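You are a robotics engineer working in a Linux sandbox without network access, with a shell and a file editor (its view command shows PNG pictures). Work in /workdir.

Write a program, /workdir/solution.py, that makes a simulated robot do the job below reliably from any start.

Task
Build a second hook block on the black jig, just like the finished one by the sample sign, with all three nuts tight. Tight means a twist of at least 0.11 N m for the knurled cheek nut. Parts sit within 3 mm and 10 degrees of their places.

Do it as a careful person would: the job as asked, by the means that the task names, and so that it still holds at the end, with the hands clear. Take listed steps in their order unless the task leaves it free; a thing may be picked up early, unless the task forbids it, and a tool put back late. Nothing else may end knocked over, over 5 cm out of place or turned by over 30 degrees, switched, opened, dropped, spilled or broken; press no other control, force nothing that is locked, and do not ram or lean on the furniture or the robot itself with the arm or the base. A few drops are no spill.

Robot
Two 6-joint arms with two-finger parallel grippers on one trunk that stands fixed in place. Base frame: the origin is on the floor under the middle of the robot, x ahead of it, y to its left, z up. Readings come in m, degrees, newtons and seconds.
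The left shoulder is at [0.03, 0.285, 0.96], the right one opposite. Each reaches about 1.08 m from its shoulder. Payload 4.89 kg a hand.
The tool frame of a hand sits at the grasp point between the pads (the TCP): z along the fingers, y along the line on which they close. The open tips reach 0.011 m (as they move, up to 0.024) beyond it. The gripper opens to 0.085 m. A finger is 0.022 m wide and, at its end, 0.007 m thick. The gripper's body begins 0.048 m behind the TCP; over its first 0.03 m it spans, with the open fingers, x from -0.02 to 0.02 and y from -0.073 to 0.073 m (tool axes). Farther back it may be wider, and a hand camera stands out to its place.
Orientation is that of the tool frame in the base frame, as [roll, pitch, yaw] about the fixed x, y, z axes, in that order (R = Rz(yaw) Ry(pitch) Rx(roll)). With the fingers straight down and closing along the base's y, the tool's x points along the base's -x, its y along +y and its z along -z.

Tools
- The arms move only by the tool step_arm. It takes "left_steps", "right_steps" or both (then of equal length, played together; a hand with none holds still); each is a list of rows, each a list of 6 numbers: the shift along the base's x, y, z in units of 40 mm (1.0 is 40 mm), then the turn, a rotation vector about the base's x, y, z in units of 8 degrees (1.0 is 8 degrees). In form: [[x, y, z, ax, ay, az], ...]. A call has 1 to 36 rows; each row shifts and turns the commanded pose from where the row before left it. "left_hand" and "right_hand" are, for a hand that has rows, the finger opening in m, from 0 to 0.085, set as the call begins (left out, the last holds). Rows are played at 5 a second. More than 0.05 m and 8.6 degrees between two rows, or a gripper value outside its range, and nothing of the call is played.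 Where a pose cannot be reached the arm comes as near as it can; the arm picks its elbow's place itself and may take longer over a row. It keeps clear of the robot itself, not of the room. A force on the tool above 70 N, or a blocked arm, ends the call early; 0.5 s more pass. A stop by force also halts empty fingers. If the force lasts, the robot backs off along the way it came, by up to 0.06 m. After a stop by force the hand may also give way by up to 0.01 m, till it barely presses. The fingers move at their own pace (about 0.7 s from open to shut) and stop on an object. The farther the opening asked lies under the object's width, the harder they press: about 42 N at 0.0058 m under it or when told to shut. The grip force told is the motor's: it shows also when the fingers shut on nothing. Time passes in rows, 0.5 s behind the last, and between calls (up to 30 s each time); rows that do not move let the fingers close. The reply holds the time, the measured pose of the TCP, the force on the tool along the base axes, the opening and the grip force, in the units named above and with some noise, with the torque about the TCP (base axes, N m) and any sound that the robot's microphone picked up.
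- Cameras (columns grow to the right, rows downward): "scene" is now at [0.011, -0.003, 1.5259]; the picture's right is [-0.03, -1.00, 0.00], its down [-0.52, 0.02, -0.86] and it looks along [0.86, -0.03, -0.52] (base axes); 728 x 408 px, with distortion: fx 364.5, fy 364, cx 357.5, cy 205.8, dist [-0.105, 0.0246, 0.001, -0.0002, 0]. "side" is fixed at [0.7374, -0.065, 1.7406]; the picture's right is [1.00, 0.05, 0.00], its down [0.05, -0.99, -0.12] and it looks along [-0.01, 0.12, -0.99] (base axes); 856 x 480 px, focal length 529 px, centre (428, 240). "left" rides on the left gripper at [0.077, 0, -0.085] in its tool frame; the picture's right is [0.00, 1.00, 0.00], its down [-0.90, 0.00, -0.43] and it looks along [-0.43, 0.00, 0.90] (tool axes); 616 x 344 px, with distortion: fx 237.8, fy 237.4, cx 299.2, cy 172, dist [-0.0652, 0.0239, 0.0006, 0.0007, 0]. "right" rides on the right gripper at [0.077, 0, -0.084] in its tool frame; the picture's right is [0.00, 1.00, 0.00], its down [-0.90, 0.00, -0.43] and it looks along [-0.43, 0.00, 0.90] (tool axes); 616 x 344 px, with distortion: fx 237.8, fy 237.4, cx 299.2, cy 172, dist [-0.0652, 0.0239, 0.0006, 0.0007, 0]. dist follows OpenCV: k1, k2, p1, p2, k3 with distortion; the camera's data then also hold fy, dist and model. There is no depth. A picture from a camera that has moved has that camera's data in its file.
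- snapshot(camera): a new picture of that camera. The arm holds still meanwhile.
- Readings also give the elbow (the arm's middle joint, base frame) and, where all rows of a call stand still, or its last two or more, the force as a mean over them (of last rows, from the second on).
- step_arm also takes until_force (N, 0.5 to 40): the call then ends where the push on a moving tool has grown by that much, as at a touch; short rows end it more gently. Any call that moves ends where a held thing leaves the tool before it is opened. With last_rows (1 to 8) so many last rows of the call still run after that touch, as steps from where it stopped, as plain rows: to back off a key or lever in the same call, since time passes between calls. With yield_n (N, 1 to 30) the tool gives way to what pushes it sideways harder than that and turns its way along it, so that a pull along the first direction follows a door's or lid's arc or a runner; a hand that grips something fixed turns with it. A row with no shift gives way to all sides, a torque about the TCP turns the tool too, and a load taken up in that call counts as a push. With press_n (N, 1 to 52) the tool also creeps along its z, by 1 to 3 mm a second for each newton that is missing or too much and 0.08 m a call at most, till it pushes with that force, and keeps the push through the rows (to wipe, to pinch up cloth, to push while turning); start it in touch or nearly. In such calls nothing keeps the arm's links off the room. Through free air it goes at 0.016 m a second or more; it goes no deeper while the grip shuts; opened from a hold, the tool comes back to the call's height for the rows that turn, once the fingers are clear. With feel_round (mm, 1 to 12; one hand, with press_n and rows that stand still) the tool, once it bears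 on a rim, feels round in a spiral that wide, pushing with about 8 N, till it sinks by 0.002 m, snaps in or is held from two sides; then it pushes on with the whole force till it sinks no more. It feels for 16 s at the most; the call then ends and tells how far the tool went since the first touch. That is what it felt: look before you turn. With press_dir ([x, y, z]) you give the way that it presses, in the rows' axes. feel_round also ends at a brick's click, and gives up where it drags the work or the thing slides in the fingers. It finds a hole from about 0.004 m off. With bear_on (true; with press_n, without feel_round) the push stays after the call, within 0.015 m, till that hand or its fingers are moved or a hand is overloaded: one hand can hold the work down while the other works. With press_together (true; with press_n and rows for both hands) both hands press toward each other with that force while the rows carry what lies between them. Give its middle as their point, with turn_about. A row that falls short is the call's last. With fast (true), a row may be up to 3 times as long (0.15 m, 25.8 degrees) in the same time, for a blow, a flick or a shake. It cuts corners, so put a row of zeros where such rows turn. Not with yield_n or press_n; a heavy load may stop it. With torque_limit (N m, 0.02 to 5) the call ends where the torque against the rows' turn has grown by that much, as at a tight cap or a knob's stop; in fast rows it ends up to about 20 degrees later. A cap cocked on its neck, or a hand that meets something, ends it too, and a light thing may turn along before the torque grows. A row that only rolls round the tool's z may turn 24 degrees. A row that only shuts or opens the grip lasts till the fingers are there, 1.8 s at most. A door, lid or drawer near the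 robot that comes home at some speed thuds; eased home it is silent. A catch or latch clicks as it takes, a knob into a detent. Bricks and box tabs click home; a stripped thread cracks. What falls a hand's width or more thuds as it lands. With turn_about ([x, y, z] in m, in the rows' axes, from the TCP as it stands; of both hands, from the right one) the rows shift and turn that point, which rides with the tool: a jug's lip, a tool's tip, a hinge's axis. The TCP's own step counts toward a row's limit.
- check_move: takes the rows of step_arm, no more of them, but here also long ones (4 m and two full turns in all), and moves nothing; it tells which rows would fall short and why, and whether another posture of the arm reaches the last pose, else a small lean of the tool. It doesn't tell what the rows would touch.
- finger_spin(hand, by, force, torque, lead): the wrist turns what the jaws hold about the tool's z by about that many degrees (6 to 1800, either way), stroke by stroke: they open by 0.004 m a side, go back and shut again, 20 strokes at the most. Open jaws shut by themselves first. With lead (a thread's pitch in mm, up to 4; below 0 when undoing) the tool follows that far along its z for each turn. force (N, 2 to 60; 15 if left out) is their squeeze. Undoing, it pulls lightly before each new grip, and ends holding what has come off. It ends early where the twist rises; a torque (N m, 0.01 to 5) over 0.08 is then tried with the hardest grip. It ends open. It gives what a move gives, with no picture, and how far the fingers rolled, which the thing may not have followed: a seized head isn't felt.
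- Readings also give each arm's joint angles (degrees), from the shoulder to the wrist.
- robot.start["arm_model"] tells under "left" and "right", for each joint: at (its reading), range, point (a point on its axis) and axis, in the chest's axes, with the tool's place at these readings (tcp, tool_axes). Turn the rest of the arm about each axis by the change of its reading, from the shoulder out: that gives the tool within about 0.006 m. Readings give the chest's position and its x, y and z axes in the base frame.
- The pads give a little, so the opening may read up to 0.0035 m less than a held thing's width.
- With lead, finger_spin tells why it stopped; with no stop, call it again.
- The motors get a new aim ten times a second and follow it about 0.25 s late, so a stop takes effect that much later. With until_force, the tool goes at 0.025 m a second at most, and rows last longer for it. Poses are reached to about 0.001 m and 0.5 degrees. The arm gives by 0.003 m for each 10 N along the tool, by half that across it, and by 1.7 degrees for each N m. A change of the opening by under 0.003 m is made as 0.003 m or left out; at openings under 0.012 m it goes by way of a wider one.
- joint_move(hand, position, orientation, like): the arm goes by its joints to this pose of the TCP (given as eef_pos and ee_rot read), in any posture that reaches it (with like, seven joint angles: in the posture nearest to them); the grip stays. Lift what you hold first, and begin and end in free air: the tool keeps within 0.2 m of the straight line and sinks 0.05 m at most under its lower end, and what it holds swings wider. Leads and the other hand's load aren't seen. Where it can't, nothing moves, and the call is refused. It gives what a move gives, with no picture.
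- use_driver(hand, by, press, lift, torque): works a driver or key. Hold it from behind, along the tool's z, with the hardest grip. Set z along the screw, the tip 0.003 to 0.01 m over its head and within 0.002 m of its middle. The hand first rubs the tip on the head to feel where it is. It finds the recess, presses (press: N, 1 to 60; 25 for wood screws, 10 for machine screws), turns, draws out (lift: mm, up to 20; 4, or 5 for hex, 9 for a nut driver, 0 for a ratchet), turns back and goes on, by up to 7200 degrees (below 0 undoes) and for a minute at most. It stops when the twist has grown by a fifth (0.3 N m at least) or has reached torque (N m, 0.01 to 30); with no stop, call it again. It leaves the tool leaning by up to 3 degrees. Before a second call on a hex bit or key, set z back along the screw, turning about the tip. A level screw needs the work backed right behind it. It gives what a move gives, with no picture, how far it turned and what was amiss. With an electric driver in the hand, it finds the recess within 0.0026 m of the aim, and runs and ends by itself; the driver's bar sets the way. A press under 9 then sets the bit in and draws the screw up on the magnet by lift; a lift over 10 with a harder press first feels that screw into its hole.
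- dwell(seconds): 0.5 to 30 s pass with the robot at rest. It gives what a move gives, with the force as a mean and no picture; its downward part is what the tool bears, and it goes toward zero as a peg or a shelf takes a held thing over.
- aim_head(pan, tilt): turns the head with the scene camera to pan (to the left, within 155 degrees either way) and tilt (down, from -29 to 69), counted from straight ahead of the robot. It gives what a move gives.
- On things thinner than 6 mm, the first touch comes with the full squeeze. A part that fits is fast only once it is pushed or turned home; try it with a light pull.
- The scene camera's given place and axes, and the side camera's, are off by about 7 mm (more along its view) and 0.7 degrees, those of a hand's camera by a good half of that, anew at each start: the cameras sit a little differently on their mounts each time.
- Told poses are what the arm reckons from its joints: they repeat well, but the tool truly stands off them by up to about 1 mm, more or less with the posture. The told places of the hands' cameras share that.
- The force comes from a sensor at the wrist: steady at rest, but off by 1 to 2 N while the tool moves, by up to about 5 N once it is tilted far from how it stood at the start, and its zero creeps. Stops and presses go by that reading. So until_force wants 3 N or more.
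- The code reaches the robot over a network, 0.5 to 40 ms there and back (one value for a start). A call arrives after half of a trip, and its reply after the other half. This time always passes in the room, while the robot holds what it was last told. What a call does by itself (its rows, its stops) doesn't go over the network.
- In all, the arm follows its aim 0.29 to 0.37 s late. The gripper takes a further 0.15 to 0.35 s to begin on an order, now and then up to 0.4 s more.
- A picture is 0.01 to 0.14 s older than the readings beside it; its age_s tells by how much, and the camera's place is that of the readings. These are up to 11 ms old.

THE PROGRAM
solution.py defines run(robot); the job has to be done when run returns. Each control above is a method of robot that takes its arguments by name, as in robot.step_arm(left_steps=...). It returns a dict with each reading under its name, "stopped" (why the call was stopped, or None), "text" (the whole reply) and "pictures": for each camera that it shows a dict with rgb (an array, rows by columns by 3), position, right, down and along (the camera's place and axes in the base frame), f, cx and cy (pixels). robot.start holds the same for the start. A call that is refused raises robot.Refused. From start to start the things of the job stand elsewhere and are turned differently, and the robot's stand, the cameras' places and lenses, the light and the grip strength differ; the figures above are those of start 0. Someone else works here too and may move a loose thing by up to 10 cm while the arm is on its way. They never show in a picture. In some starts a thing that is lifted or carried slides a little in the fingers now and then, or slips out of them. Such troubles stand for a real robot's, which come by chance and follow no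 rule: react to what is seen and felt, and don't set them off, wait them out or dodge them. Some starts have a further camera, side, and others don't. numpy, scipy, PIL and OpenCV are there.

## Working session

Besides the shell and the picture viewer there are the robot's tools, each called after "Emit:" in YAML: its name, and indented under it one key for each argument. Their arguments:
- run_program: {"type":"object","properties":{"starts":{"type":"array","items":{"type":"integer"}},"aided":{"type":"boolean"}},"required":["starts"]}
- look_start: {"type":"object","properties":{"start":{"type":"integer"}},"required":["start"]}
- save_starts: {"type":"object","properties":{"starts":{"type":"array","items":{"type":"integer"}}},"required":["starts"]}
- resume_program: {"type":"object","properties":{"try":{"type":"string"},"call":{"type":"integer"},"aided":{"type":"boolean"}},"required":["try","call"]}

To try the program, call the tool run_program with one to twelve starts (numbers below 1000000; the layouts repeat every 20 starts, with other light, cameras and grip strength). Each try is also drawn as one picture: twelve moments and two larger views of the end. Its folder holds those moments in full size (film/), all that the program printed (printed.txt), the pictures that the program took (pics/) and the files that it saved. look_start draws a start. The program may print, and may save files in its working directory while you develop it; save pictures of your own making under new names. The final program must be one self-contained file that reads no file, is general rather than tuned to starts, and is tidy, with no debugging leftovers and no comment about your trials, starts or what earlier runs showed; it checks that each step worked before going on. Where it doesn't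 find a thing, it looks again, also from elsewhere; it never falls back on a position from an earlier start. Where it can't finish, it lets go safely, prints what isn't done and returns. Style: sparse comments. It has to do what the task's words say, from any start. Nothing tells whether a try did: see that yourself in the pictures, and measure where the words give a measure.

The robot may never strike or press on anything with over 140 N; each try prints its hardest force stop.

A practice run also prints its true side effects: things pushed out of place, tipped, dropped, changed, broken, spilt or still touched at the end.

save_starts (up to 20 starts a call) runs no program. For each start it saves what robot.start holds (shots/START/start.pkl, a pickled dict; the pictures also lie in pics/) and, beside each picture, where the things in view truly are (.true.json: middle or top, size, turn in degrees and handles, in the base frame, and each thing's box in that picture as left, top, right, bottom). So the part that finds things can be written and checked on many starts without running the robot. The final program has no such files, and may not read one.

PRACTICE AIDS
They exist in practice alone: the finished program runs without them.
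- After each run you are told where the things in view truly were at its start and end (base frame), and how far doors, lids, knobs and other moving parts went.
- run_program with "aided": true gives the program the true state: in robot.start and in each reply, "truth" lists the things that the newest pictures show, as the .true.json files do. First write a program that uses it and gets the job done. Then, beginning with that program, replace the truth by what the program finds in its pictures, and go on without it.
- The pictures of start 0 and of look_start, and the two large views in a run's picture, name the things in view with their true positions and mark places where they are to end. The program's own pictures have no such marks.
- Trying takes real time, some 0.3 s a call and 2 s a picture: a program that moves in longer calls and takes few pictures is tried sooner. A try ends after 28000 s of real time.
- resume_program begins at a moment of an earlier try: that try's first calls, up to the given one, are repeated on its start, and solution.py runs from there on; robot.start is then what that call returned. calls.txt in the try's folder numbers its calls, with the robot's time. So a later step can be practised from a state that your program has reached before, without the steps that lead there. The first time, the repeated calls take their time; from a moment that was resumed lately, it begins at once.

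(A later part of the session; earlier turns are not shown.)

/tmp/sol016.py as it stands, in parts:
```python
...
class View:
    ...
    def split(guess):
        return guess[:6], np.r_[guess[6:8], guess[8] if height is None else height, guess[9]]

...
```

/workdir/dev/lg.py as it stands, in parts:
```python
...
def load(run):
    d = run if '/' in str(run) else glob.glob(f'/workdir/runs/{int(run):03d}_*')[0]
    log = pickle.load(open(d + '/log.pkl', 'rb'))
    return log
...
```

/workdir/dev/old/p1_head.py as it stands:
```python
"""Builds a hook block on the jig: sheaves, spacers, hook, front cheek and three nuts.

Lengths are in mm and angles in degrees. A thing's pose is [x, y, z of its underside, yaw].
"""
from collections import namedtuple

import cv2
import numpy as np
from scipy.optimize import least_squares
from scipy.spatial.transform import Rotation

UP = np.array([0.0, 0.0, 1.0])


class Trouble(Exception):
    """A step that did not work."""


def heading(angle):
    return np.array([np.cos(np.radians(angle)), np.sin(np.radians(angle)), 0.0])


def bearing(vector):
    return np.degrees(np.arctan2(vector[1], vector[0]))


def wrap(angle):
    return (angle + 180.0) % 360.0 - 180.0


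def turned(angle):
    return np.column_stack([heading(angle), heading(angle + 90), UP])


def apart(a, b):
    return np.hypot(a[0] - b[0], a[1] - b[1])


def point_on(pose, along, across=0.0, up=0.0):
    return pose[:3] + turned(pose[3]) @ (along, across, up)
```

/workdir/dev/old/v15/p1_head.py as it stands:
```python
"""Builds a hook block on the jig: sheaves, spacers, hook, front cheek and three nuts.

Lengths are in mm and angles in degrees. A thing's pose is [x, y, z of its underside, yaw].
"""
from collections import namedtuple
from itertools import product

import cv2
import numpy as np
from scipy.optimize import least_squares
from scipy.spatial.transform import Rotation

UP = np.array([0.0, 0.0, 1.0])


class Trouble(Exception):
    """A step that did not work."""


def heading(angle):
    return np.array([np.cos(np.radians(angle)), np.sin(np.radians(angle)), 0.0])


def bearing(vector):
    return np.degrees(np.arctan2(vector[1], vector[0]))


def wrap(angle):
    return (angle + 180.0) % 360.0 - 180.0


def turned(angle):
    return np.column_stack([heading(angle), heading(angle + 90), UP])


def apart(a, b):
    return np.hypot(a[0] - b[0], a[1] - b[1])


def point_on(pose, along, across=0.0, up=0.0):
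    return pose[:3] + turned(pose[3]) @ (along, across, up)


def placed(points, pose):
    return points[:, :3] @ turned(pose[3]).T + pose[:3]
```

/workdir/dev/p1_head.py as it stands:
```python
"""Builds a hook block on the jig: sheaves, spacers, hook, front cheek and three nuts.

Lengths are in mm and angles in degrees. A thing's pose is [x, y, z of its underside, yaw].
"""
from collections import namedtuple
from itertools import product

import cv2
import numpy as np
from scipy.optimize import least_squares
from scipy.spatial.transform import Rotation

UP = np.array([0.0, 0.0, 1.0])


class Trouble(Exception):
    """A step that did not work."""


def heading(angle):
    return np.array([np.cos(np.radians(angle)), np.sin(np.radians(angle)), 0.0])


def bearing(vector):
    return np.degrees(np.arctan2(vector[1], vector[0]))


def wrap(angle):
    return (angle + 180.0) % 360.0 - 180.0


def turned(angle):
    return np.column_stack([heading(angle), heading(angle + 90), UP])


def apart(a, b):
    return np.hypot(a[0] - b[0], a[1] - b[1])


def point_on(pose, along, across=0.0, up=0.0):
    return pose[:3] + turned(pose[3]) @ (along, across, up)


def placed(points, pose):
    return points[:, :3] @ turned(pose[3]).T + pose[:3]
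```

```bash
cd /workdir; cat dev/off.py dev/lg.py; cat /tmp/a.py; ls runs/016_start41 | head; ls shots | head -30
```

```text
import sys; sys.path.insert(0,'/workdir/dev')
from lg import *
exec(''.join(open('/workdir/dev/'+f).read() for f in ['p1_head.py','p2_shapes.py','p3_vision.py','p4_arm.py']))
np.set_printoptions(precision=2,suppress=True,linewidth=170)
def state(log,i):
    s={}
    for n,k,o in log[:i+1]: s.update(o)
    return s
def view(log,i,mount=np.zeros(6),cam=None):
    P=pics(log[i][2]); c=cam or list(P)[0]; v=View(P[c],np.array(mount,float)); s=state(log,i); v.cam=c
    if c in('left','right'):
        v.tcp=1000*np.array(s[c+'_eef_pos']); v.R=Rotation.from_euler('xyz',s[c+'_ee_rot'],degrees=True).as_matrix(); v.w=1000*s[c+'_width']
        v.mask_gripper(v.tcp,v.R,v.w)
    return v
def overlay(v,model,pose,half=40,sc=7,screens=(),tag='',marks=True):
    pose=np.array(pose,float)
    e=find_edges(v,model,pose,1.25,screens); px=v.project(e[0]@turned(pose[3]).T+pose[:3])
    c=np.round(v.project(pose[:3]+model.lines[:,:3].mean(0)@turned(pose[3]).T)).astype(int) if len(model.lines) else px.mean(0).astype(int)
    hx,hy=half if hasattr(half,'__len__') else (half,half)
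    M=np.float32([[sc,0,-sc*(c[0]-hx)],[0,sc,-sc*(c[1]-hy)]])
    im=v.rgb*(0.6+0.4*v.clear[...,None]); im=cv2.warpAffine(im,M,(int(2*hx*sc),int(2*hy*sc)),flags=cv2.INTER_CUBIC)
    im=np.clip(im,0,255).astype(np.uint8)[:,:,::-1].copy()
    if marks:
      for p,q,s in zip(px,e[1],e[4]):
        a=((p-c+(hx,hy))*sc).round().astype(int); b=((q-c+(hx,hy))*sc).round().astype(int)
        cv2.circle(im,tuple(map(int,a)),1,(0,255,0),-1)
        if s>0.3 and sc>3: cv2.line(im,tuple(map(int,a)),tuple(map(int,b)),(255,255,0),1)
    cv2.putText(im,str(tag),(4,14),0,0.5,(0,255,255),1)
    return im
import re, json, os
def runinfo(d):
    f=d+'/dbg.txt' if os.path.exists(d+'/dbg.txt') else d+'/printed.txt'
    L=open(f).read().split('\n'); M={}
    for l in L:
        m=re.search(r'mount (\w+) (\[.*?\]) (\[.*?\])',l)
        if m: M[m[1]]=(np.array(json.loads(m[2])),np.array(json.loads(m[3])))
    return L,M
def mview(log,i,M):
    c=list(log[i][2]['pictures'])[0]
    v=view(log,i,M[c][0]); v.bench=M[c][1][2]-16; return v
def flat(v,pose,half,res,dz=0):
    hx,hy=half if hasattr(half,'__len__') else (half,half)
    U,V=np.meshgrid(np.arange(-hx,hx,res)+res/2,-(np.arange(-hy,hy,res)+res/2))
    P=np.stack([U,V,U*0+dz],-1)@turned(pose[3]).T+pose[:3]
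    return sample(v.rgb,v.project(P),cv2.INTER_CUBIC)
import sys, pickle, cv2, numpy as np, glob
def load(run):
    d = run if '/' in str(run) else glob.glob(f'/workdir/runs/{int(run):03d}_*')[0]
    log = pickle.load(open(d + '/log.pkl', 'rb'))
    return log
def pics(o):
    return {c: {**p, 'rgb': cv2.imdecode(p['rgb'], 1)} for c, p in (o.get('pictures') or {}).items()}
def tile(ims, cols, out='/workdir/view/m.png'):
    ims = list(ims)
    while len(ims) % cols: ims.append(ims[0]*0)
    cv2.imwrite(out, np.vstack([np.hstack(ims[i:i+cols]) for i in range(0, len(ims), cols)]))
if __name__ == '__main__':
    # run scale cols crop calls...
    a = sys.argv; log = load(a[1]); sc = float(a[2]); crop = None if a[4] == '-' else [int(x) for x in a[4].split(',')]
    idx = []
    for t in a[5:]:
        if ':' in t: lo, hi = map(int, t.split(':')); idx += [i for i in range(lo, min(hi+1, len(log))) if log[i][0] == 'snapshot']
        else: idx.append(int(t))
    ims = []
    for i in idx:
        im = list(pics(log[i][2]).values())[0]['rgb'][:, :, ::-1]
        if im.shape[0] != 344: im = cv2.resize(im, (616, 344))
        if crop: im = im[crop[1]:crop[3], crop[0]:crop[2]]
        im = cv2.resize(np.ascontiguousarray(im), None, fx=sc, fy=sc, interpolation=cv2.INTER_CUBIC)
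        cv2.putText(im, str(i), (4, 14), 0, 0.5, (0, 255, 0), 1); ims.append(im)
    tile(ims, int(a[3]))
import sys,pickle,glob,time; sys.path.insert(0,'/workdir'); sys.path.insert(0,'/workdir/dev'); sys.path.insert(0,'/tmp')
from solution import *
import solution, geo
solution.dbg=lambda *a:0
NAMES={'finished hook block':SAMPLE,**{k.name:k for k in PARTS}}
for s in range(20):
    class R: start=pickle.load(open(f'/workdir/shots/{s}/start.pkl','rb'))
    j=Job(R); out=[]; T=[]
    for t in geo.truth(s):
        if 'size' not in t: continue
        pose = np.r_[np.array(t['centre'][:2]) * 1000, t['foot_top_z'][0] * 1000, t['yaw']]
        if t['name'] == 'red hook': pose[:3] = point_on(pose, -22)
        if t['name'] == 'finished hook block': j.jig=np.r_[point_on(pose,-242.5,25,16),pose[3]]; pose[:3] = point_on(pose, -18); j.sample=pose; continue
        for n,kind in NAMES.items():
            if t['name'].endswith(n): T.append((kind,pose))
    if j.jig is None: continue
    for k,p in T: j.note(k,p)
    j.stale=False
    def pick(t,g): j.loose.remove(t); out.append(f'{g.arm.name[0]}{g.lean}/{g.yaw%360:.0f}')
    j.pick=pick; j.put=lambda *a:0; j.is_seated=lambda *a:True; j.set_down=lambda p:out.append('staged')
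    for a in j.rig.arms: a.look=lambda:0
    t=time.time()
    for seat in SEATS:
        try:
            if not j.things(seat.kind): out.append('-'); j.done.append(seat)
            else: j.install(seat)
        except Trouble as e: out.append(repr(e)[:60]); j.done.append(seat)
        if seat.kind is NUT:
            k=best_stroke(j.rig.arms, j.seat_pose(seat), j.blocks_beside(seat), j.safe_height); out.append(f'<{k.arm.name[0]}{k.lean}:{k.first-k.last:.0f}>')
    print(s,' '.join(out),round(time.time()-t,1))
calls.txt
dbg.txt
film
film.png
log.pkl
pics
printed.txt
solution.py
0
1
10
11
12
13
14
15
16
17
18
19
2
3
4
5
6
7
8
9
```

```bash
cd /workdir; cut -c1-170 runs/016_start41/dbg.txt | head -130; cat runs/016_start41/printed.txt | head -40
```

```text
[3] find_jig [937.6, -20.59, 775.0, 268.0] 0.53 [937.6, -21.79, 775.0, 269.0] 0.52
[5] cal [923.6, -15.79, 785.0, 270.0] 0.75 [923.43, -15.84, 784.52, 269.64] 0.8
[7] cal [929.6, -14.79, 785.0, 269.0] 0.65 [928.57, -13.28, 786.26, 269.64] 0.79
[9] cal [927.6, -17.79, 785.0, 270.0] 0.61 [925.4, -17.21, 786.52, 269.73] 0.8
[11] cal [929.6, -20.79, 785.0, 270.0] 0.72 [928.49, -21.06, 786.1, 269.65] 0.77
[13] cal [927.6, -17.79, 785.0, 270.0] 0.67 [925.45, -17.08, 786.7, 269.75] 0.79
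[13] seen mount left [0.64, -0.96, 11.9, 0.11, 0.25, -0.27] [930.2, -16.78, 774.75, 269.97]
[16] cal [926.2, -19.78, 779.75, 269.97] 0.77 [925.36, -19.53, 780.57, 270.24] 0.74
[18] cal [925.2, -12.78, 784.75, 269.97] 0.77 [926.15, -12.74, 782.82, 269.94] 0.76
[20] cal [928.2, -18.78, 779.75, 269.97] 0.61 [926.67, -18.79, 781.86, 270.1] 0.73
[22] cal [933.2, -19.78, 779.75, 270.97] 0.7 [932.7, -20.43, 781.04, 270.3] 0.75
[24] cal [928.2, -18.78, 779.75, 269.97] 0.65 [926.61, -18.97, 781.79, 270.03] 0.73
[24] seen mount right [3.38, 0.01, 8.48, -0.45, -0.49, -0.05] [930.86, -15.81, 775.02, 270.05]
[41] seen front cheek [848.62, 24.2, 768.02, 278.04] 0.92
[41] seen teal sheave [941.97, 248.37, 759.02, 0.0] 0.93
[41] seen hook [768.2, 179.58, 759.02, 92.01] 0.81
[41] seen cream sheave [801.81, 265.61, 759.02, 0.0] 0.78
[41] seen spacer [881.35, 146.09, 759.02, 0.0] 0.93
[41] seen spacer [764.01, 66.05, 759.02, 0.0] 0.92
[41] seen nut [816.5, -309.15, 759.02, 0.0] 0.89
[41] seen nut [778.94, -71.19, 759.02, 0.0] 0.84
[44] mount left [0.74, -0.22, 10.82, 0.16, 0.22, -0.27] [930.07, -16.74, 776.1, 269.99] at [790.86, -25.94, 759.02, 0.0]
[49] mount right [3.14, 2.74, 4.08, -0.3, -0.39, -0.08] [930.59, -15.75, 780.23, 270.01] at [850.92, -85.89, 760.1, 0.0]
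[50] === plan cream sheave 20.86 left (np.float64(180.0), 16) -30.0
[53] found cream sheave 0.61 [802.02, 266.06, 760.1, 0.0] 0.56 eye [3.18, 0.0, -152.64]
[57] close [-0.79, -0.08, 0.22] 0.67
[58] touch 759.93 760.1
[61] gripped 30.0 24.8 top [7.79, -0.44, 27.21] held [6.72, -0.03, 27.51] 0.0 0.68
[64] held 30.0 [0.03, -0.49, 0.0] 0.0 0.74
[64] jig 0.73 [930.07, -16.76, 776.1, 270.01] 0.88
[67] over 0 0 [-10.54, 0.23, -37.44] -0.15
[68] sunk 0.1 [0.27, 0.36, -0.18] [-0.4, 0.0, 1.3]
[72] seated? cream sheave 0 [0.5, 0.33, 0.0, 0.0] 0.87 True
[72] === plan teal sheave 24.02 left (np.float64(165.0), 16) -30.0
[74] found teal sheave 0.15 [942.47, 244.53, 760.1, 0.0] 0.18 eye [3.73, 3.74, -146.89]
[74] !!! TROUBLE the teal sheave is not where it was seen [988.0, 236.4, 848.8] 64.7
[78] jig 0.52 [930.83, -15.75, 780.23, 270.0] 0.87
[95] seen front cheek [848.68, 24.4, 773.23, 278.19] 0.78
[95] seen teal sheave [883.7, 277.55, 764.23, 0.0] 0.9
[95] seen hook [768.65, 179.73, 764.23, 91.75] 0.66
[95] seen spacer [881.53, 147.51, 764.23, 0.0] 0.97
[95] seen spacer [764.48, 65.08, 764.23, 0.0] 0.91
[95] seen nut [864.42, -111.94, 764.23, 0.0] 0.95
[95] seen nut [816.58, -309.2, 764.23, 0.0] 0.93
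[95] seen nut [778.91, -71.34, 764.23, 0.0] 0.87
[95] === plan teal sheave 27.09 left (np.float64(180.0), 24) -45.0
[97] found teal sheave 0.91 [884.1, 279.17, 760.1, 0.0] 0.88 eye [2.57, -1.46, -144.98]
[100] close [-1.09, 0.08, 0.48] 0.77
[101] touch 759.74 760.1
[104] gripped 50.1 24.1 top [9.31, -0.44, 24.21] held [7.77, -0.01, 24.89] 0.0 0.67
[107] held 50.1 [-0.51, 0.01, 0.24] 0.0 0.49
[107] jig 0.56 [930.47, -16.7, 776.1, 269.89] 0.75
[109] over 0 0 [-15.22, -0.43, -35.47] 0.06
[110] sunk 0.2 [0.03, 0.09, -0.24] [-0.6, -1.0, 3.0]
[114] seated? teal sheave 0 [0.5, -0.52, 0.0, 0.0] 0.83 True
[114] === plan lower spacer 21.32 right (np.float64(195.0), 8) 0.0
[117] found spacer 0.93 [764.36, 67.07, 764.23, 0.0] 0.95 eye [2.06, 1.15, -158.01]
[120] close [0.21, 0.08, -0.03] 0.84
[121] touch 759.86 764.23
[121] !!! TROUBLE the bench was not felt where it was seen [764.9, 66.7, 785.0] 30.4
[125] jig 0.52 [931.36, -16.0, 780.23, 270.22] 0.82
[142] seen front cheek [848.75, 24.32, 773.23, 278.22] 0.91
[142] seen hook [767.89, 181.95, 764.23, 91.77] 0.74
[142] seen spacer [763.89, 67.61, 764.23, 0.0] 0.96
[142] seen spacer [881.12, 146.48, 764.23, 0.0] 0.96
[142] seen nut [778.86, -71.13, 764.23, 0.0] 0.97
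[142] seen nut [864.22, -111.51, 764.23, 0.0] 0.93
[142] seen nut [816.34, -308.97, 764.23, 0.0] 0.9
[142] === plan lower spacer 25.23 right (np.float64(285.0), 8) -90.0
[145] found spacer 0.97 [764.87, 67.14, 764.23, 0.0] 0.96 eye [2.64, 4.55, -162.52]
[148] close [0.22, 0.19, -0.03] 0.69
[149] touch 759.73 764.23
[149] !!! TROUBLE the bench was not felt where it was seen [765.1, 67.5, 784.9] 30.0
[153] jig 0.5 [931.25, -15.86, 780.23, 270.28] 0.85
[170] seen front cheek [848.56, 24.82, 773.23, 278.16] 0.76
[170] seen spacer [764.09, 66.26, 764.23, 0.0] 0.85
[170] seen spacer [881.57, 148.47, 764.23, 0.0] 0.67
[170] seen nut [778.98, -71.1, 764.23, 0.0] 0.86
[170] seen nut [816.59, -309.26, 764.23, 0.0] 0.85
[170] seen nut [864.2, -112.04, 764.23, 0.0] 0.73
[170] === plan lower spacer 37.14 left (np.float64(165.0), 24) -30.0
[172] found spacer 0.9 [881.91, 146.29, 760.1, 0.0] 0.82 eye [3.22, 1.44, -147.48]
[176] close [-0.28, 0.1, 0.13] 0.86
[177] touch 759.33 760.1
[180] gripped 16.0 17.8 top [10.27, 0.92, 25.1] held [9.5, -0.19, 25.44] 0.0 0.83
[183] held 16.0 [-0.47, 0.02, 0.22] 0.0 0.87
[183] jig 0.53 [930.42, -16.97, 776.1, 270.19] 0.79
[185] over 0 0 [-16.06, -0.18, -34.88] -0.2
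[186] sunk 0.09 [-0.02, -0.13, -0.09] [-1.2, -0.6, 2.1]
[190] seated? lower spacer 0 [0.0, -0.76, 0.0, 0.0] 0.51 True
[207] seen front cheek [848.04, 23.11, 769.1, 278.1] 0.92
[207] seen hook [768.16, 179.71, 760.1, 91.77] 0.87
[207] seen spacer [763.87, 66.24, 760.1, 0.0] 0.69
[207] seen nut [865.52, -110.75, 760.1, 0.0] 0.91
[207] seen nut [815.39, -308.24, 760.1, 0.0] 0.89
[207] seen nut [778.48, -69.19, 760.1, 0.0] 0.84
[207] === plan hook 44.96 left (np.float64(111.7732160103474), -32) 178.42
[210] found hook 0.72 [768.31, 179.55, 760.1, 91.26] 0.73 eye [47.77, -17.29, -195.48]
[213] close [-0.19, -0.2, -0.12] 0.74
[214] touch 759.66 760.1
[217] gripped 17.9 18.0 top [-9.76, 0.74, 25.5] held [-9.51, -0.3, 25.66] -1.67 0.68
[219] !!! TROUBLE the arm fell short [790.7, 152.2, 848.9] 17.9
[229] jig 0.51 [931.44, -16.48, 780.23, 270.4] 0.78
[246] seen front cheek [848.55, 24.45, 773.23, 278.03] 0.92
[246] seen hook [767.18, 182.23, 764.23, 90.67] 0.76
[246] seen spacer [763.77, 67.65, 764.23, 0.0] 0.94
[246] seen nut [778.93, -70.92, 764.23, 0.0] 0.96
[246] seen nut [864.17, -111.62, 764.23, 0.0] 0.92
[246] seen nut [816.58, -308.91, 764.23, 0.0] 0.85
[246] === plan hook 45.18 left (np.float64(110.67358457714248), -32) 179.72
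[248] found hook 0.73 [767.73, 179.77, 760.1, 89.74] 0.73 eye [49.58, -18.15, -200.06]
[252] close [-0.0, -0.08, -0.0] 0.72
[253] touch 759.33 760.1
[256] gripped 17.9 18.4 top [-9.97, 0.58, 25.59] held [-9.87, 0.0, 25.65] -0.81 0.67
[258] !!! TROUBLE the arm fell short [790.2, 152.3, 851.8] 17.9
[268] jig 0.5 [931.54, -16.45, 780.23, 270.32] 0.82
[285] seen front cheek [848.55, 24.13, 773.23, 278.18] 0.77
[285] seen spacer [764.03, 66.58, 764.23, 0.0] 0.88
[285] seen nut [816.44, -309.23, 764.23, 0.0] 0.86
[285] seen nut [779.12, -70.94, 764.23, 0.0] 0.85
[285] seen nut [864.4, -111.65, 764.23, 0.0] 0.78
[288] seated? hook 0 [-0.01, 0.07, 0.0, -4.21] 0.33 False
[290] seated? hook 60 [0.1, 0.38, 0.0, -0.01] 0.35 False
[292] seated? hook -60 [0.45, 0.12, 0.0, -29.14] 0.31 False
[292] !!! TROUBLE the hook was not found [906.4, -124.5, 854.8] 84.8
[295] jig 0.5 [931.45, -16.25, 780.23, 270.34] 0.84
[312] seen front cheek [848.61, 24.46, 773.23, 278.29] 0.77
[312] seen hook [767.49, 179.74, 764.23, 88.89] 0.68
[312] seen spacer [764.47, 65.04, 764.23, 0.0] 0.91
[312] seen nut [816.54, -309.18, 764.23, 0.0] 0.95
[74] the teal sheave is not where it was seen
[121] the bench was not felt where it was seen
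[149] the bench was not felt where it was seen
[219] the arm fell short
[258] the arm fell short
[292] the hook was not found
[373] the bench was not felt where it was seen
[402] the bench was not felt where it was seen
[432] the bench was not felt where it was seen
[461] the bench was not felt where it was seen
[489] the bench was not felt where it was seen
[519] the bench was not felt where it was seen
Not finished: the bench was not felt where it was seen; upper spacer not fitted; front cheek not fitted; middle nut not fitted; hook end nut not fitted; wide end nut not fitted
cpu 196.9
```

```bash
cd /workdir; for s in 40 42 43 44 47 53 58; do echo == $s; cut -c1-120 runs/016_start$s/printed.txt | head -20; done; grep -h "^\[.*mount" runs/016_start*/dbg.txt | grep -v seen | cut -c1-150
```

```text
== 40
[13] the jig is not where it was seen
[26] the jig is not where it was seen
middle nut 0.28 2164
hook end nut 0.248 2399
wide end nut 0.162 2280
The hook block is built and its three nuts are tight.
cpu 57.0
== 42
middle nut 0.173 2164
[265] stopped in row 7 (right hand): the held thing left the tool; the comma
hook end nut 0.13 2256
wide end nut 0.155 2152
The hook block is built and its three nuts are tight.
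cpu 45.3
== 43
middle nut 0.202 2164
hook end nut 0.175 2415
[343] the nut has slid in the fingers
[346] stopped in row 16 (right hand): the held thing left the tool; the comm
wide end nut 0.163 2304
The hook block is built and its three nuts are tight.
cpu 44.8
== 44
middle nut 0.155 2192
[350] the hook end nut does not get tight
[390] the hook end nut does not get tight
[424] the hook end nut does not get tight
[458] the hook end nut does not get tight
[493] the hook end nut does not get tight
[530] the hook end nut does not get tight
Not finished: the hook end nut does not get tight; wide end nut not fitted; hook end nut not tight
cpu 40.9
== 47
middle nut 0.138 2352
[380] the hook end nut does not get tight
[420] the hook end nut does not get tight
[460] the hook end nut does not get tight
[505] the hook end nut does not get tight
[548] the hook end nut does not get tight
hook end nut 0.132 2711
wide end nut 0.148 2220
The hook block is built and its three nuts are tight.
cpu 51.7
== 53
middle nut 0.148 2216
[376] the hook end nut does not get tight
[417] the hook end nut does not get tight
[455] the hook end nut does not get tight
[500] the hook end nut does not get tight
hook end nut 0.12 2603
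wide end nut 0.152 2160
The hook block is built and its three nuts are tight.
cpu 50.5
== 58
[94] the teal sheave has been moved
middle nut 0.165 2172
hook end nut 0.155 2423
wide end nut 0.172 2300
The hook block is built and its three nuts are tight.
cpu 54.6
[70] mount left [1.64, 1.04, 3.17, -0.03, 0.29, -0.12] [879.51, -66.45, 776.39, 269.95] at [839.26, 62.1, 760.97, 0.0]
[75] mount right [-5.36, -0.1, 1.6, -0.24, 0.29, -0.47] [880.44, -67.52, 776.43, 270.51] at [800.9, -118.26, 760.39, 0.0]
[44] mount left [0.74, -0.22, 10.82, 0.16, 0.22, -0.27] [930.07, -16.74, 776.1, 269.99] at [790.86, -25.94, 759.02, 0.0]
[49] mount right [3.14, 2.74, 4.08, -0.3, -0.39, -0.08] [930.59, -15.75, 780.23, 270.01] at [850.92, -85.89, 760.1, 0.0]
[44] mount left [-3.08, 0.62, 2.37, 0.3, 0.43, -0.03] [752.0, -67.46, 776.05, 225.16] at [631.96, -75.67, 759.47, 0.0]
[49] mount right [-2.87, 0.22, -3.06, 0.05, 0.14, -0.53] [752.15, -68.45, 775.63, 225.08] at [631.96, -75.67, 760.05, 0.0]
[44] mount left [-0.01, 3.68, 0.17, -0.36, 0.03, 0.55] [752.01, -139.25, 775.83, 224.85] at [688.52, -89.31, 760.27, 0.0]
[49] mount right [2.94, 1.07, -10.04, -0.2, 0.64, 0.09] [752.44, -138.44, 776.33, 225.33] at [688.52, -89.31, 759.83, 0.0]
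[44] mount left [-4.29, 2.99, -0.66, -0.18, 0.62, -0.19] [680.46, -67.75, 775.42, 225.14] at [561.16, -103.51, 758.71, 0.0]
[49] mount right [-2.26, -1.85, -1.5, -0.29, 0.33, 0.19] [681.3, -67.98, 775.71, 225.07] at [561.16, -103.51, 759.42, 0.0]
[44] mount left [2.4, -3.22, 0.2, -0.35, 0.65, 0.05] [716.72, 109.15, 775.92, 225.24] at [682.46, 186.59, 759.9, 0.0]
[49] mount right [0.36, 1.17, -2.81, -0.18, 0.03, -0.05] [717.64, 108.72, 776.09, 224.87] at [682.46, 186.59, 759.92, 0.0]
[44] mount left [3.81, -3.83, -3.05, -0.28, 0.18, -0.28] [829.77, 83.88, 776.09, 270.09] at [789.99, 213.45, 759.1, 0.0]
[49] mount right [0.89, 0.01, -1.65, -0.28, 0.36, -0.46] [830.19, 83.5, 775.88, 270.07] at [690.4, -26.72, 760.09, 0.0]
[44] mount left [-1.06, -4.61, -1.15, -0.08, -0.01, -0.29] [788.14, -101.63, 776.43, 225.21] at [794.54, 18.21, 759.92, 0.0]
[49] mount right [3.25, 3.09, -0.99, 0.44, 0.0, 0.04] [787.64, -102.01, 776.41, 225.07] at [794.54, 18.21, 760.43, 0.0]
```

```bash
cd /workdir; cut -c1-170 runs/016_start41/dbg.txt | sed -n 131,165p; python3 dev/lg.py runs/016_start41 1.3 3 130,60,480,300 313:350
```

```text
[312] seen nut [864.33, -111.9, 764.23, 0.0] 0.93
[312] seen nut [778.96, -71.18, 764.23, 0.0] 0.83
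[312] === plan hook 45.19 left (np.float64(288.8860221547535), 32) 181.45
[314] found hook 0.83 [766.84, 179.44, 760.1, 87.7] 0.68 eye [-2.12, -6.03, -138.32]
[317] close [-0.77, -0.36, 0.48] 0.61
[318] touch 759.68 760.1
[321] gripped 17.9 16.6 top [10.81, -0.16, 25.55] held [9.57, 0.27, 26.32] -2.62 0.55
[324] held 17.9 [-0.67, -0.48, 0.42] 0.95 0.87
[324] jig 0.36 [930.46, -17.12, 776.1, 270.11] 0.8
[326] over 0 0 [-15.96, 0.27, -25.66] 0.07
[327] sunk 10.6 [-4.94, 0.15, -9.41] [-2.7, 1.9, 0.5]
[328] over 1 0 [-6.28, 0.04, -11.05] 0.07
[329] sunk 10.52 [-5.08, 0.11, -9.22] [-1.4, 0.2, 1.0]
[332] over -1 0 [-7.09, 0.3, -10.89] 0.12
[333] sunk 11.49 [-6.01, 0.25, -9.78] [-3.3, 2.3, 0.9]
[337] over 0 1 [-7.46, 0.57, -11.39] 0.11
[338] sunk 11.32 [-5.42, 0.74, -9.97] [-2.7, -1.2, 0.9]
[342] over 0 -1 [-6.65, -1.46, -11.44] 0.22
[343] sunk 11.02 [-5.22, -0.97, -9.74] [-1.0, -0.5, 1.9]
[346] over 2 0 [-5.7, 0.17, -12.27] 0.17
[347] sunk 11.02 [-4.56, 0.32, -10.15] [-2.7, -1.0, 1.7]
[351] over -2 0 [-8.69, 0.94, -10.71] 0.37
[352] sunk 11.19 [-7.47, 0.67, -8.53] [-3.3, 2.2, 1.0]
[356] over 1 1 [-6.81, 0.93, -10.86] 0.02
[357] sunk 7.72 [-3.14, 1.05, -7.15] [-2.3, -0.5, -0.3]
[361] over 1 -1 [-4.97, -0.64, -9.37] 0.01
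[362] sunk 3.79 [-1.33, -0.8, -3.62] [-2.4, -0.4, 2.7]
[365] seated? hook 0 [-0.32, -1.0, 0.0, 9.78] 0.41 True
[365] === plan upper spacer 54.64 right (np.float64(195.0), 8) 0.0
[368] found spacer 0.93 [764.18, 67.03, 764.23, 0.0] 0.95 eye [3.35, 0.94, -157.48]
[372] close [-0.2, 0.11, 0.03] 0.81
[373] touch 759.81 764.23
[373] !!! TROUBLE the bench was not felt where it was seen [764.0, 66.8, 785.0] 29.6
[377] jig 0.37 [931.57, -16.33, 780.23, 270.88] 0.75
[394] seen front cheek [848.68, 24.36, 773.23, 278.17] 0.91
```

View /workdir/view/m.png

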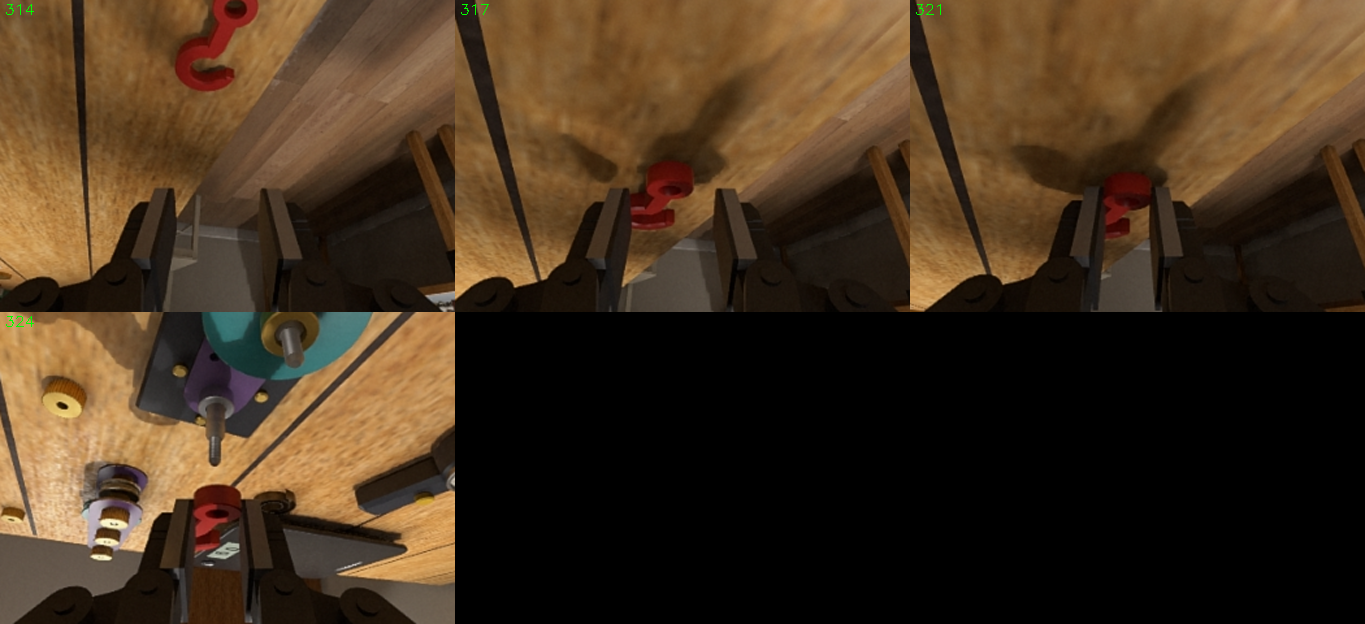

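```bash
cd /workdir; cat > /tmp/b.py <<'E'
import sys; sys.path.insert(0,'/workdir/dev')
from off import *
log=load('runs/016_start41')
for i in (217,218,219,220,221,326,327,328,329):
    n,k,o=log[i]; rows=np.array(k.get('left_steps',[[0]*6]))
    print(i,n,len(rows),rows.sum(0)*[40,40,40,8,8,8],{a:b for a,b in k.items() if 'steps' not in a})
    print('   ',o['text'][:420].replace('\n',' | '))
E
python3 /tmp/b.py
```

```text
217 snapshot 1 [0 0 0 0 0 0] {'camera': 'left'}
    taken
218 step_arm 7 [ 0.  0. 62. -0.  0. -0.] {}
    time: 429.1 | left_eef_pos: [0.7697, 0.1742, 0.8493] | left_ee_rot: [180.0, -32.0, 111.0] | left_wrist_force: [0.0, -1.1, -1.5] | left_mean force: [-0.16, -0.98, -1.59] | left_wrist_torque: [0.23, 0.01, -0.07] | left_width: 0.0179 | left_grip_force: 17.3 | left_joint angles: [16.6, 57.0, 0.0, 47.9, 84.0, 114.8, -47.7] | left_elbow: [0.3999, 0.3109, 1.1909] | right_eef_pos: [0.4304, -0.3798, 1.0201] | right_ee_rot: [179.8, 0.0, -179.7] | rig
219 step_arm 27 [ 125.7  -128.52   -0.4     0.      0.    180.6 ] {}
    time: 431.1 | left_eef_pos: [0.7907, 0.1522, 0.8489] | left_ee_rot: [179.9, -31.7, 143.7] | left_wrist_force: [-0.8, -0.6, -1.0] | left_wrist_torque: [0.12, -0.06, -0.1] | left_width: 0.0179 | left_grip_force: 17.3 | left_joint angles: [13.9, 79.2, 0.0, 1.3, 50.8, 101.7, -19.4] | left_elbow: [0.4642, 0.3132, 1.04] | left hand out of reach, approached as far as the arm can: row 5 (row 5: joint 3 at its end (1 is at the shoulder); short
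220 snapshot 1 [0 0 0 0 0 0] {'camera': 'left'}
    taken
221 step_arm 3 [ 0.    0.    0.03 -0.07  0.05 -0.  ] {}
    time: 432.3 | left_eef_pos: [0.7909, 0.1523, 0.8492] | left_ee_rot: [179.9, -31.7, 143.6] | left_wrist_force: [-0.6, -0.8, -1.3] | left_mean force: [-0.66, -0.61, -1.23] | left_wrist_torque: [0.16, -0.03, -0.1] | left_width: 0.0179 | left_grip_force: 17.7 | left_joint angles: [13.9, 79.2, 0.0, 1.3, 50.8, 101.7, -19.4] | left_elbow: [0.4642, 0.3132, 1.04] | right_eef_pos: [0.4304, -0.3799, 1.0201] | right_ee_rot: [179.8, 0.0, -179.7] | right
326 step_arm 4 [-0.11 -0.01 -7.71  0.06  0.12 -0.07] {'until_force': 5}
    time: 633.9 | left_eef_pos: [0.9289, -0.0649, 0.8417] | left_ee_rot: [179.9, 32.1, 112.1] | left_wrist_force: [-2.2, -0.8, 1.6] | left_mean force: [-2.3, -0.81, 1.67] | left_wrist_torque: [0.23, -0.22, 0.17] | left_width: 0.0179 | left_grip_force: 16.3 | left_joint angles: [15.5, 74.0, 0.0, 25.8, 120.7, 65.2, -47.7] | left_elbow: [0.4522, 0.3041, 1.0771] | right_eef_pos: [0.4307, -0.3795, 1.0194] | right_ee_rot: [179.9, 0.1, -179.8] | right
327 step_arm 17 [  0.    0.  -32.5   0.    0.    0. ] {'until_force': 4}
    time: 636.9 | left_eef_pos: [0.9286, -0.0644, 0.8221] | left_ee_rot: [179.9, 31.9, 112.1] | left_wrist_force: [-2.7, 1.9, 0.5] | left_wrist_torque: [0.21, -0.27, 0.19] | left_width: 0.0179 | left_grip_force: 16.7 | left_joint angles: [15.5, 75.0, 0.0, 26.5, 122.4, 65.3, -47.7] | left_elbow: [0.4539, 0.3041, 1.0701] | right_eef_pos: [0.4307, -0.3794, 1.0194] | right_ee_rot: [179.9, 0.1, -179.8] | right_wrist_force: [-0.2, 0.4, 0.1] | right_w
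328 step_arm 3 [ 0.    0.    2.   -0.03  0.08  0.  ] {}
    time: 638.1 | left_eef_pos: [0.9286, -0.0647, 0.8242] | left_ee_rot: [179.9, 31.9, 112.1] | left_wrist_force: [-2.6, 1.9, -0.2] | left_mean force: [-2.57, 2.02, -0.25] | left_wrist_torque: [0.19, -0.29, 0.19] | left_width: 0.0179 | left_grip_force: 16.9 | left_joint angles: [15.5, 74.9, 0.0, 26.4, 122.2, 65.3, -47.7] | left_elbow: [0.4541, 0.3039, 1.071] | right_eef_pos: [0.4307, -0.3794, 1.0194] | right_ee_rot: [179.9, 0.1, -179.8] | right
329 step_arm 15 [  0.    0.  -14.6   0.    0.    0. ] {'until_force': 4}
    time: 640.0 | left_eef_pos: [0.9286, -0.0645, 0.822] | left_ee_rot: [179.9, 32.1, 112.1] | left_wrist_force: [-1.4, 0.2, 1.0] | left_wrist_torque: [0.15, -0.18, 0.13] | left_width: 0.0179 | left_grip_force: 16.1 | left_joint angles: [15.4, 75.0, 0.0, 26.6, 122.6, 65.2, -47.8] | left_elbow: [0.454, 0.3038, 1.0699] | right_eef_pos: [0.4307, -0.3795, 1.0194] | right_ee_rot: [179.9, 0.1, -179.8] | right_wrist_force: [-0.4, 0.1, 0.4] | right_wri
```

```bash
cd /workdir; cut -c1-150 runs/017_start44/dbg.txt | sed -n 14,60p; echo; cut -c1-150 runs/018_start42/dbg.txt | sed -n '1,3p;20,60p'
```

```text
[41] step [645.6, -104.6, 828.4] 136.5 20.0 [0.1, 1.6, 0.1] 0.01 [('front', 0.802, -135.0, 2), ('knurl', 0.809, -157.0, 1)]
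[44] step [645.9, -104.3, 828.6] 116.7 20.0 [-1.7, 2.5, -0.2] 0.0 [('front', 0.802, -135.0, 1), ('knurl', 0.809, -177.0, 1)]
[47] step [645.9, -104.3, 828.9] 96.6 20.0 [0.5, 1.4, -0.3] 0.0 [('front', 0.802, -135.0, 1), ('knurl', 0.809, 163.0, 1)]
[50] step [645.9, -104.3, 828.6] 76.5 20.0 [0.4, 1.8, -0.7] 0.0 [('front', 0.802, -135.0, 1), ('knurl', 0.809, 143.0, 1)]
[53] step [645.8, -104.3, 828.3] 56.4 20.0 [0.1, 1.3, -0.6] 0.02 [('front', 0.802, -135.0, 1), ('knurl', 0.808, 123.0, 1)]
[56] step [645.7, -104.1, 828.8] 36.6 20.0 [0.0, 1.2, -0.7] 0.08 [('front', 0.802, -136.0, 1), ('knurl', 0.809, 104.0, 1)]
[59] open [645.8, -104.5, 829.3] 356.4 28.0 [0.1, 1.4, -0.1] 0.0 
[62] shut [645.8, -104.5, 829.3] 356.4 20.0 [0.0, 1.2, 0.0] 0.0 [('front', 0.801, -135.0, 0), ('knurl', 0.807, 104.0, 0)]
[65] step [645.6, -104.2, 829.2] 336.6 19.6 [0.1, 1.7, 0.3] 0.06 [('front', 0.801, -136.0, 0), ('knurl', 0.807, 101.0, 0)]
[68] step [645.5, -104.3, 829.2] 316.6 20.0 [-0.4, 0.1, -0.7] 0.08 [('front', 0.801, -136.0, 0), ('knurl', 0.807, 98.0, 0)]
[71] step [645.7, -104.9, 829.5] 296.4 20.0 [-2.2, -0.6, -0.5] 0.08 [('front', 0.802, -136.0, 0), ('knurl', 0.808, 97.0, 0)]
[74] step [645.2, -105.3, 829.3] 276.6 20.0 [-3.7, -0.4, 0.7] 0.1 [('front', 0.801, -136.0, 0), ('knurl', 0.807, 97.0, 0)]
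[77] step [645.3, -104.6, 829.3] 256.4 20.0 [-2.7, 1.5, 0.1] 0.12 [('front', 0.802, -136.0, 0), ('knurl', 0.808, 97.0, 0)]
[80] step [645.6, -104.1, 829.4] 236.9 20.0 [-1.2, 1.6, -0.4] 0.08 [('front', 0.801, -135.0, 0), ('knurl', 0.807, 97.0, 0)]
[83] step [645.5, -103.9, 829.4] 216.6 19.6 [-0.6, 2.3, 0.3] 0.11 [('front', 0.801, -136.0, 0), ('knurl', 0.807, 97.0, 0)]
[86] step [646.0, -104.5, 829.4] 196.4 19.6 [0.2, 2.0, -0.4] 0.08 [('front', 0.801, -135.0, 0), ('knurl', 0.807, 97.0, 0)]
[89] step [645.9, -104.3, 829.4] 176.8 19.6 [0.0, 2.3, -0.4] 0.08 [('front', 0.801, -136.0, 0), ('knurl', 0.807, 97.0, 0)]
[92] step [645.8, -104.1, 829.4] 156.6 19.6 [0.1, 0.9, -0.3] 0.04 [('front', 0.801, -136.0, 0), ('knurl', 0.807, 96.0, 0)]
[95] step [645.7, -104.4, 829.3] 136.7 20.0 [-0.3, 0.5, -0.1] 0.06 [('front', 0.801, -136.0, 0), ('knurl', 0.807, 96.0, 0)]
[98] step [645.3, -104.6, 829.6] 116.6 20.0 [-0.7, 0.9, 0.1] 0.07 [('front', 0.801, -136.0, 0), ('knurl', 0.807, 96.0, 0)]
[101] step [645.2, -105.4, 829.3] 96.5 20.0 [-3.6, -2.0, 0.9] 0.1 [('front', 0.801, -136.0, 0), ('knurl', 0.807, 96.0, 0)]
[104] step [644.7, -104.6, 829.3] 76.8 20.0 [-2.6, 1.2, 0.0] 0.13 [('front', 0.801, -136.0, 0), ('knurl', 0.807, 96.0, 0)]
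[107] step [646.1, -104.1, 829.6] 56.7 20.0 [-1.4, 1.9, -0.2] 0.1 [('front', 0.801, -135.0, 0), ('knurl', 0.807, 97.0, 0)]
[110] step [646.0, -104.0, 829.5] 36.8 19.6 [-0.7, 1.9, -0.4] 0.12 [('front', 0.801, -135.0, 0), ('knurl', 0.807, 96.0, 0)]

[2] begin 827.9 0 32 [1.4, 0.2, -0.1] 0.01 [(0.801, -136.0, 0), (0.807, 161.0, 0)]
[5] step 827.9 -12 33 [-0.6, -0.5, -0.5] 0.03 [(0.801, -136.0, 0), (0.807, 149.0, 0)]
[8] step 827.8 -24 33 [-0.5, 0.2, 0.0] 0.04 [(0.801, -136.0, 0), (0.807, 137.0, 0)]
[59] step 827.4 -228 33 [-0.5, 0.7, 0.0] 0.1 [(0.801, -136.0, 0), (0.807, 25.0, 0)]
[62] step 827.4 -240 32 [-0.8, 0.5, 0.3] 0.12 [(0.801, -136.0, 0), (0.807, 25.0, 0)]
[65] step 827.5 -252 33 [-0.7, 0.0, -0.1] 0.16 [(0.801, -136.0, 0), (0.807, 25.0, 0)]
[68] step 827.4 -264 33 [-0.3, 0.4, 0.0] 0.12 [(0.801, -136.0, 0), (0.807, 24.0, 0)]
[71] step 827.4 -276 33 [-1.0, -0.3, -0.1] 0.1 [(0.801, -136.0, 0), (0.807, 24.0, 0)]
[74] step 827.4 -288 33 [-0.6, -0.1, 0.2] 0.12 [(0.801, -136.0, 0), (0.807, 24.0, 0)]
[77] step 827.4 -300 32 [-0.4, 0.0, 0.0] 0.16 [(0.801, -136.0, 0), (0.807, 23.0, 0)]
[80] step 827.4 -312 33 [-0.3, -0.2, -0.1] 0.12 [(0.801, -136.0, 0), (0.807, 23.0, 0)]
[84] open 827.8 0 0 [-0.8, 0.4, 0.4] 0.02 [(0.801, -136.0, 0), (0.807, 23.0, 0)]
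[88] step 827.8 -12 33 [-1.1, 0.0, -0.3] 0.12 [(0.801, -136.0, 0), (0.807, 23.0, 0)]
[91] step 827.8 -24 33 [-1.3, -0.1, -0.2] 0.1 [(0.801, -136.0, 0), (0.807, 22.0, 0)]
[94] step 827.8 -36 33 [-0.6, -0.4, 0.3] 0.16 [(0.801, -136.0, 0), (0.807, 22.0, 0)]
[97] step 827.7 -48 34 [-1.5, 0.4, 0.1] 0.1 [(0.801, -136.0, 0), (0.807, 22.0, 0)]
[100] step 827.7 -60 33 [-0.7, 0.3, 0.4] 0.14 [(0.801, -136.0, 0), (0.807, 21.0, 0)]
[103] step 827.7 -72 32 [-1.1, 0.5, -0.5] 0.12 [(0.801, -136.0, 0), (0.807, 21.0, 0)]
[106] step 827.6 -84 33 [-1.0, 0.9, 0.4] 0.14 [(0.801, -136.0, 0), (0.807, 21.0, 0)]
[109] step 827.6 -96 33 [-0.6, 0.3, 0.2] 0.1 [(0.801, -136.0, 0), (0.807, 21.0, 0)]
[112] step 827.6 -108 33 [-0.8, 0.2, 0.1] 0.12 [(0.801, -136.0, 0), (0.807, 20.0, 0)]
[115] step 827.5 -120 32 [-0.4, 0.1, -0.5] 0.16 [(0.801, -136.0, 0), (0.807, 20.0, 0)]
[123] over 839.1 0 0 [-1.0, 0.2, -0.5] 0.01 [(0.801, -136.0, 0), (0.807, 20.0, 0)]
[126] touch 835.8 0 0 [-0.7, 0.3, 0.5] 0.01 [(0.801, -136.0, 0), (0.807, 20.0, 0)]
[129] press 835.5 -8 1 [-3.3, -1.0, 23.9] 0.11 [(0.801, -136.0, 0), (0.807, 20.0, 0)]
[132] press 835.6 -16 0 [-1.3, -1.9, 25.2] 0.17 [(0.801, -136.0, 0), (0.807, 19.0, 0)]
[135] press 835.6 -24 1 [0.2, -3.5, 25.2] 0.19 [(0.801, -136.0, 0), (0.807, 19.0, 0)]
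[138] press 835.6 -32 1 [1.2, -4.3, 24.6] 0.2 [(0.801, -136.0, 0), (0.807, 18.0, 0)]
[141] press 835.4 -40 1 [1.0, -6.9, 25.3] 0.2 [(0.801, -136.0, 0), (0.807, 18.0, 0)]
[144] press 835.7 -48 3 [0.0, -10.1, 40.6] 0.32 [(0.801, -136.0, 0), (0.807, 18.0, 0)]
[147] press 835.5 -56 3 [0.3, -9.7, 38.8] 0.28 [(0.801, -136.0, 0), (0.807, 17.0, 0)]
[150] press 835.6 -63 4 [-0.5, -13.0, 41.4] 0.34 [(0.801, -136.0, 0), (0.807, 17.0, 0)]
[153] press 835.7 -71 3 [-1.4, -16.8, 39.9] 0.38 [(0.801, -136.0, 0), (0.807, 15.0, 0)]
[156] press 835.6 -79 3 [-3.5, -16.2, 38.6] 0.38 [(0.801, -136.0, 0), (0.807, 14.0, 0)]
```

```bash
cd /workdir; cat > /tmp/slips.py <<'E'
import sys,glob; sys.path.insert(0,'/workdir/dev')
from lg import *
for d in sorted(sum([glob.glob(f'/workdir/runs/{a}*') for a in sys.argv[1:]],[])):
    try: log=load(d)
    except Exception as e: continue
    grip=None; carries=0
    for i,(n,k,o) in enumerate(log):
        if n!='step_arm': continue
        a='left' if 'left_steps' in k else 'right'
        if o[a+'_grip_force']>5 and grip is None: grip=(i,o['time'],np.array(o[a+'_eef_pos'])*1000,o[a+'_width']*1000)
        if o['stopped'] and 'left the tool' in o['stopped'] and grip:
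            p=np.array(o[a+'_eef_pos'])*1000
            print(d[-11:],i,'calls',i-grip[0],'dt',round(o['time']-grip[1],1),'w',round(grip[3]),'moved',np.round(p-grip[2]),'at',np.round(p),o['stopped'][:18], [l for l in o['text'].split('\n') if 'sound' in l or 'hear' in l])
        if o[a+'_grip_force']<5: grip=None
E
python3 /tmp/slips.py 011 015 016; grep -h "slid" runs/01[156]*/printed.txt | cut -c1-100
```

```text
011_start13 182 calls 2 dt 1.6 w 20 moved [ 0.  0. 61.] at [684. 119. 846.] stopped in row 6 ( []
/011_start5 208 calls 2 dt 1.9 w 20 moved [-1. -0. 61.] at [ 414. -163.  846.] stopped in row 7 ( []
/011_start9 209 calls 2 dt 1.6 w 20 moved [ 1.  0. 63.] at [422.  50. 848.] stopped in row 6 ( []
015_start20 7646 calls 78 dt 100.0 w 20 moved [-8. 10.  0.] at [ 870. -106.  828.] stopped in row 6 ( []
015_start21 143 calls 3 dt 3.4 w 50 moved [ -11. -118.   62.] at [930. 130. 849.] stopped in row 4 ( []
015_start26 492 calls 35 dt 42.1 w 20 moved [-3.  9.  2.] at [ 676. -130.  829.] stopped in row 1 ( []
015_start31 173 calls 2 dt 2.0 w 20 moved [-0. -0. 62.] at [492.  -8. 847.] stopped in row 7 ( []
015_start31 1395 calls 3 dt 3.5 w 20 moved [145. -59.  61.] at [674.  38. 846.] stopped in row 5 ( []
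016_start42 265 calls 2 dt 1.6 w 20 moved [ 0.  0. 62.] at [646. -16. 847.] stopped in row 7 ( []
016_start43 346 calls 7 dt 11.0 w 20 moved [15.  5. 62.] at [ 584. -194.  848.] stopped in row 16  []
[343] the nut has slid in the fingers
```

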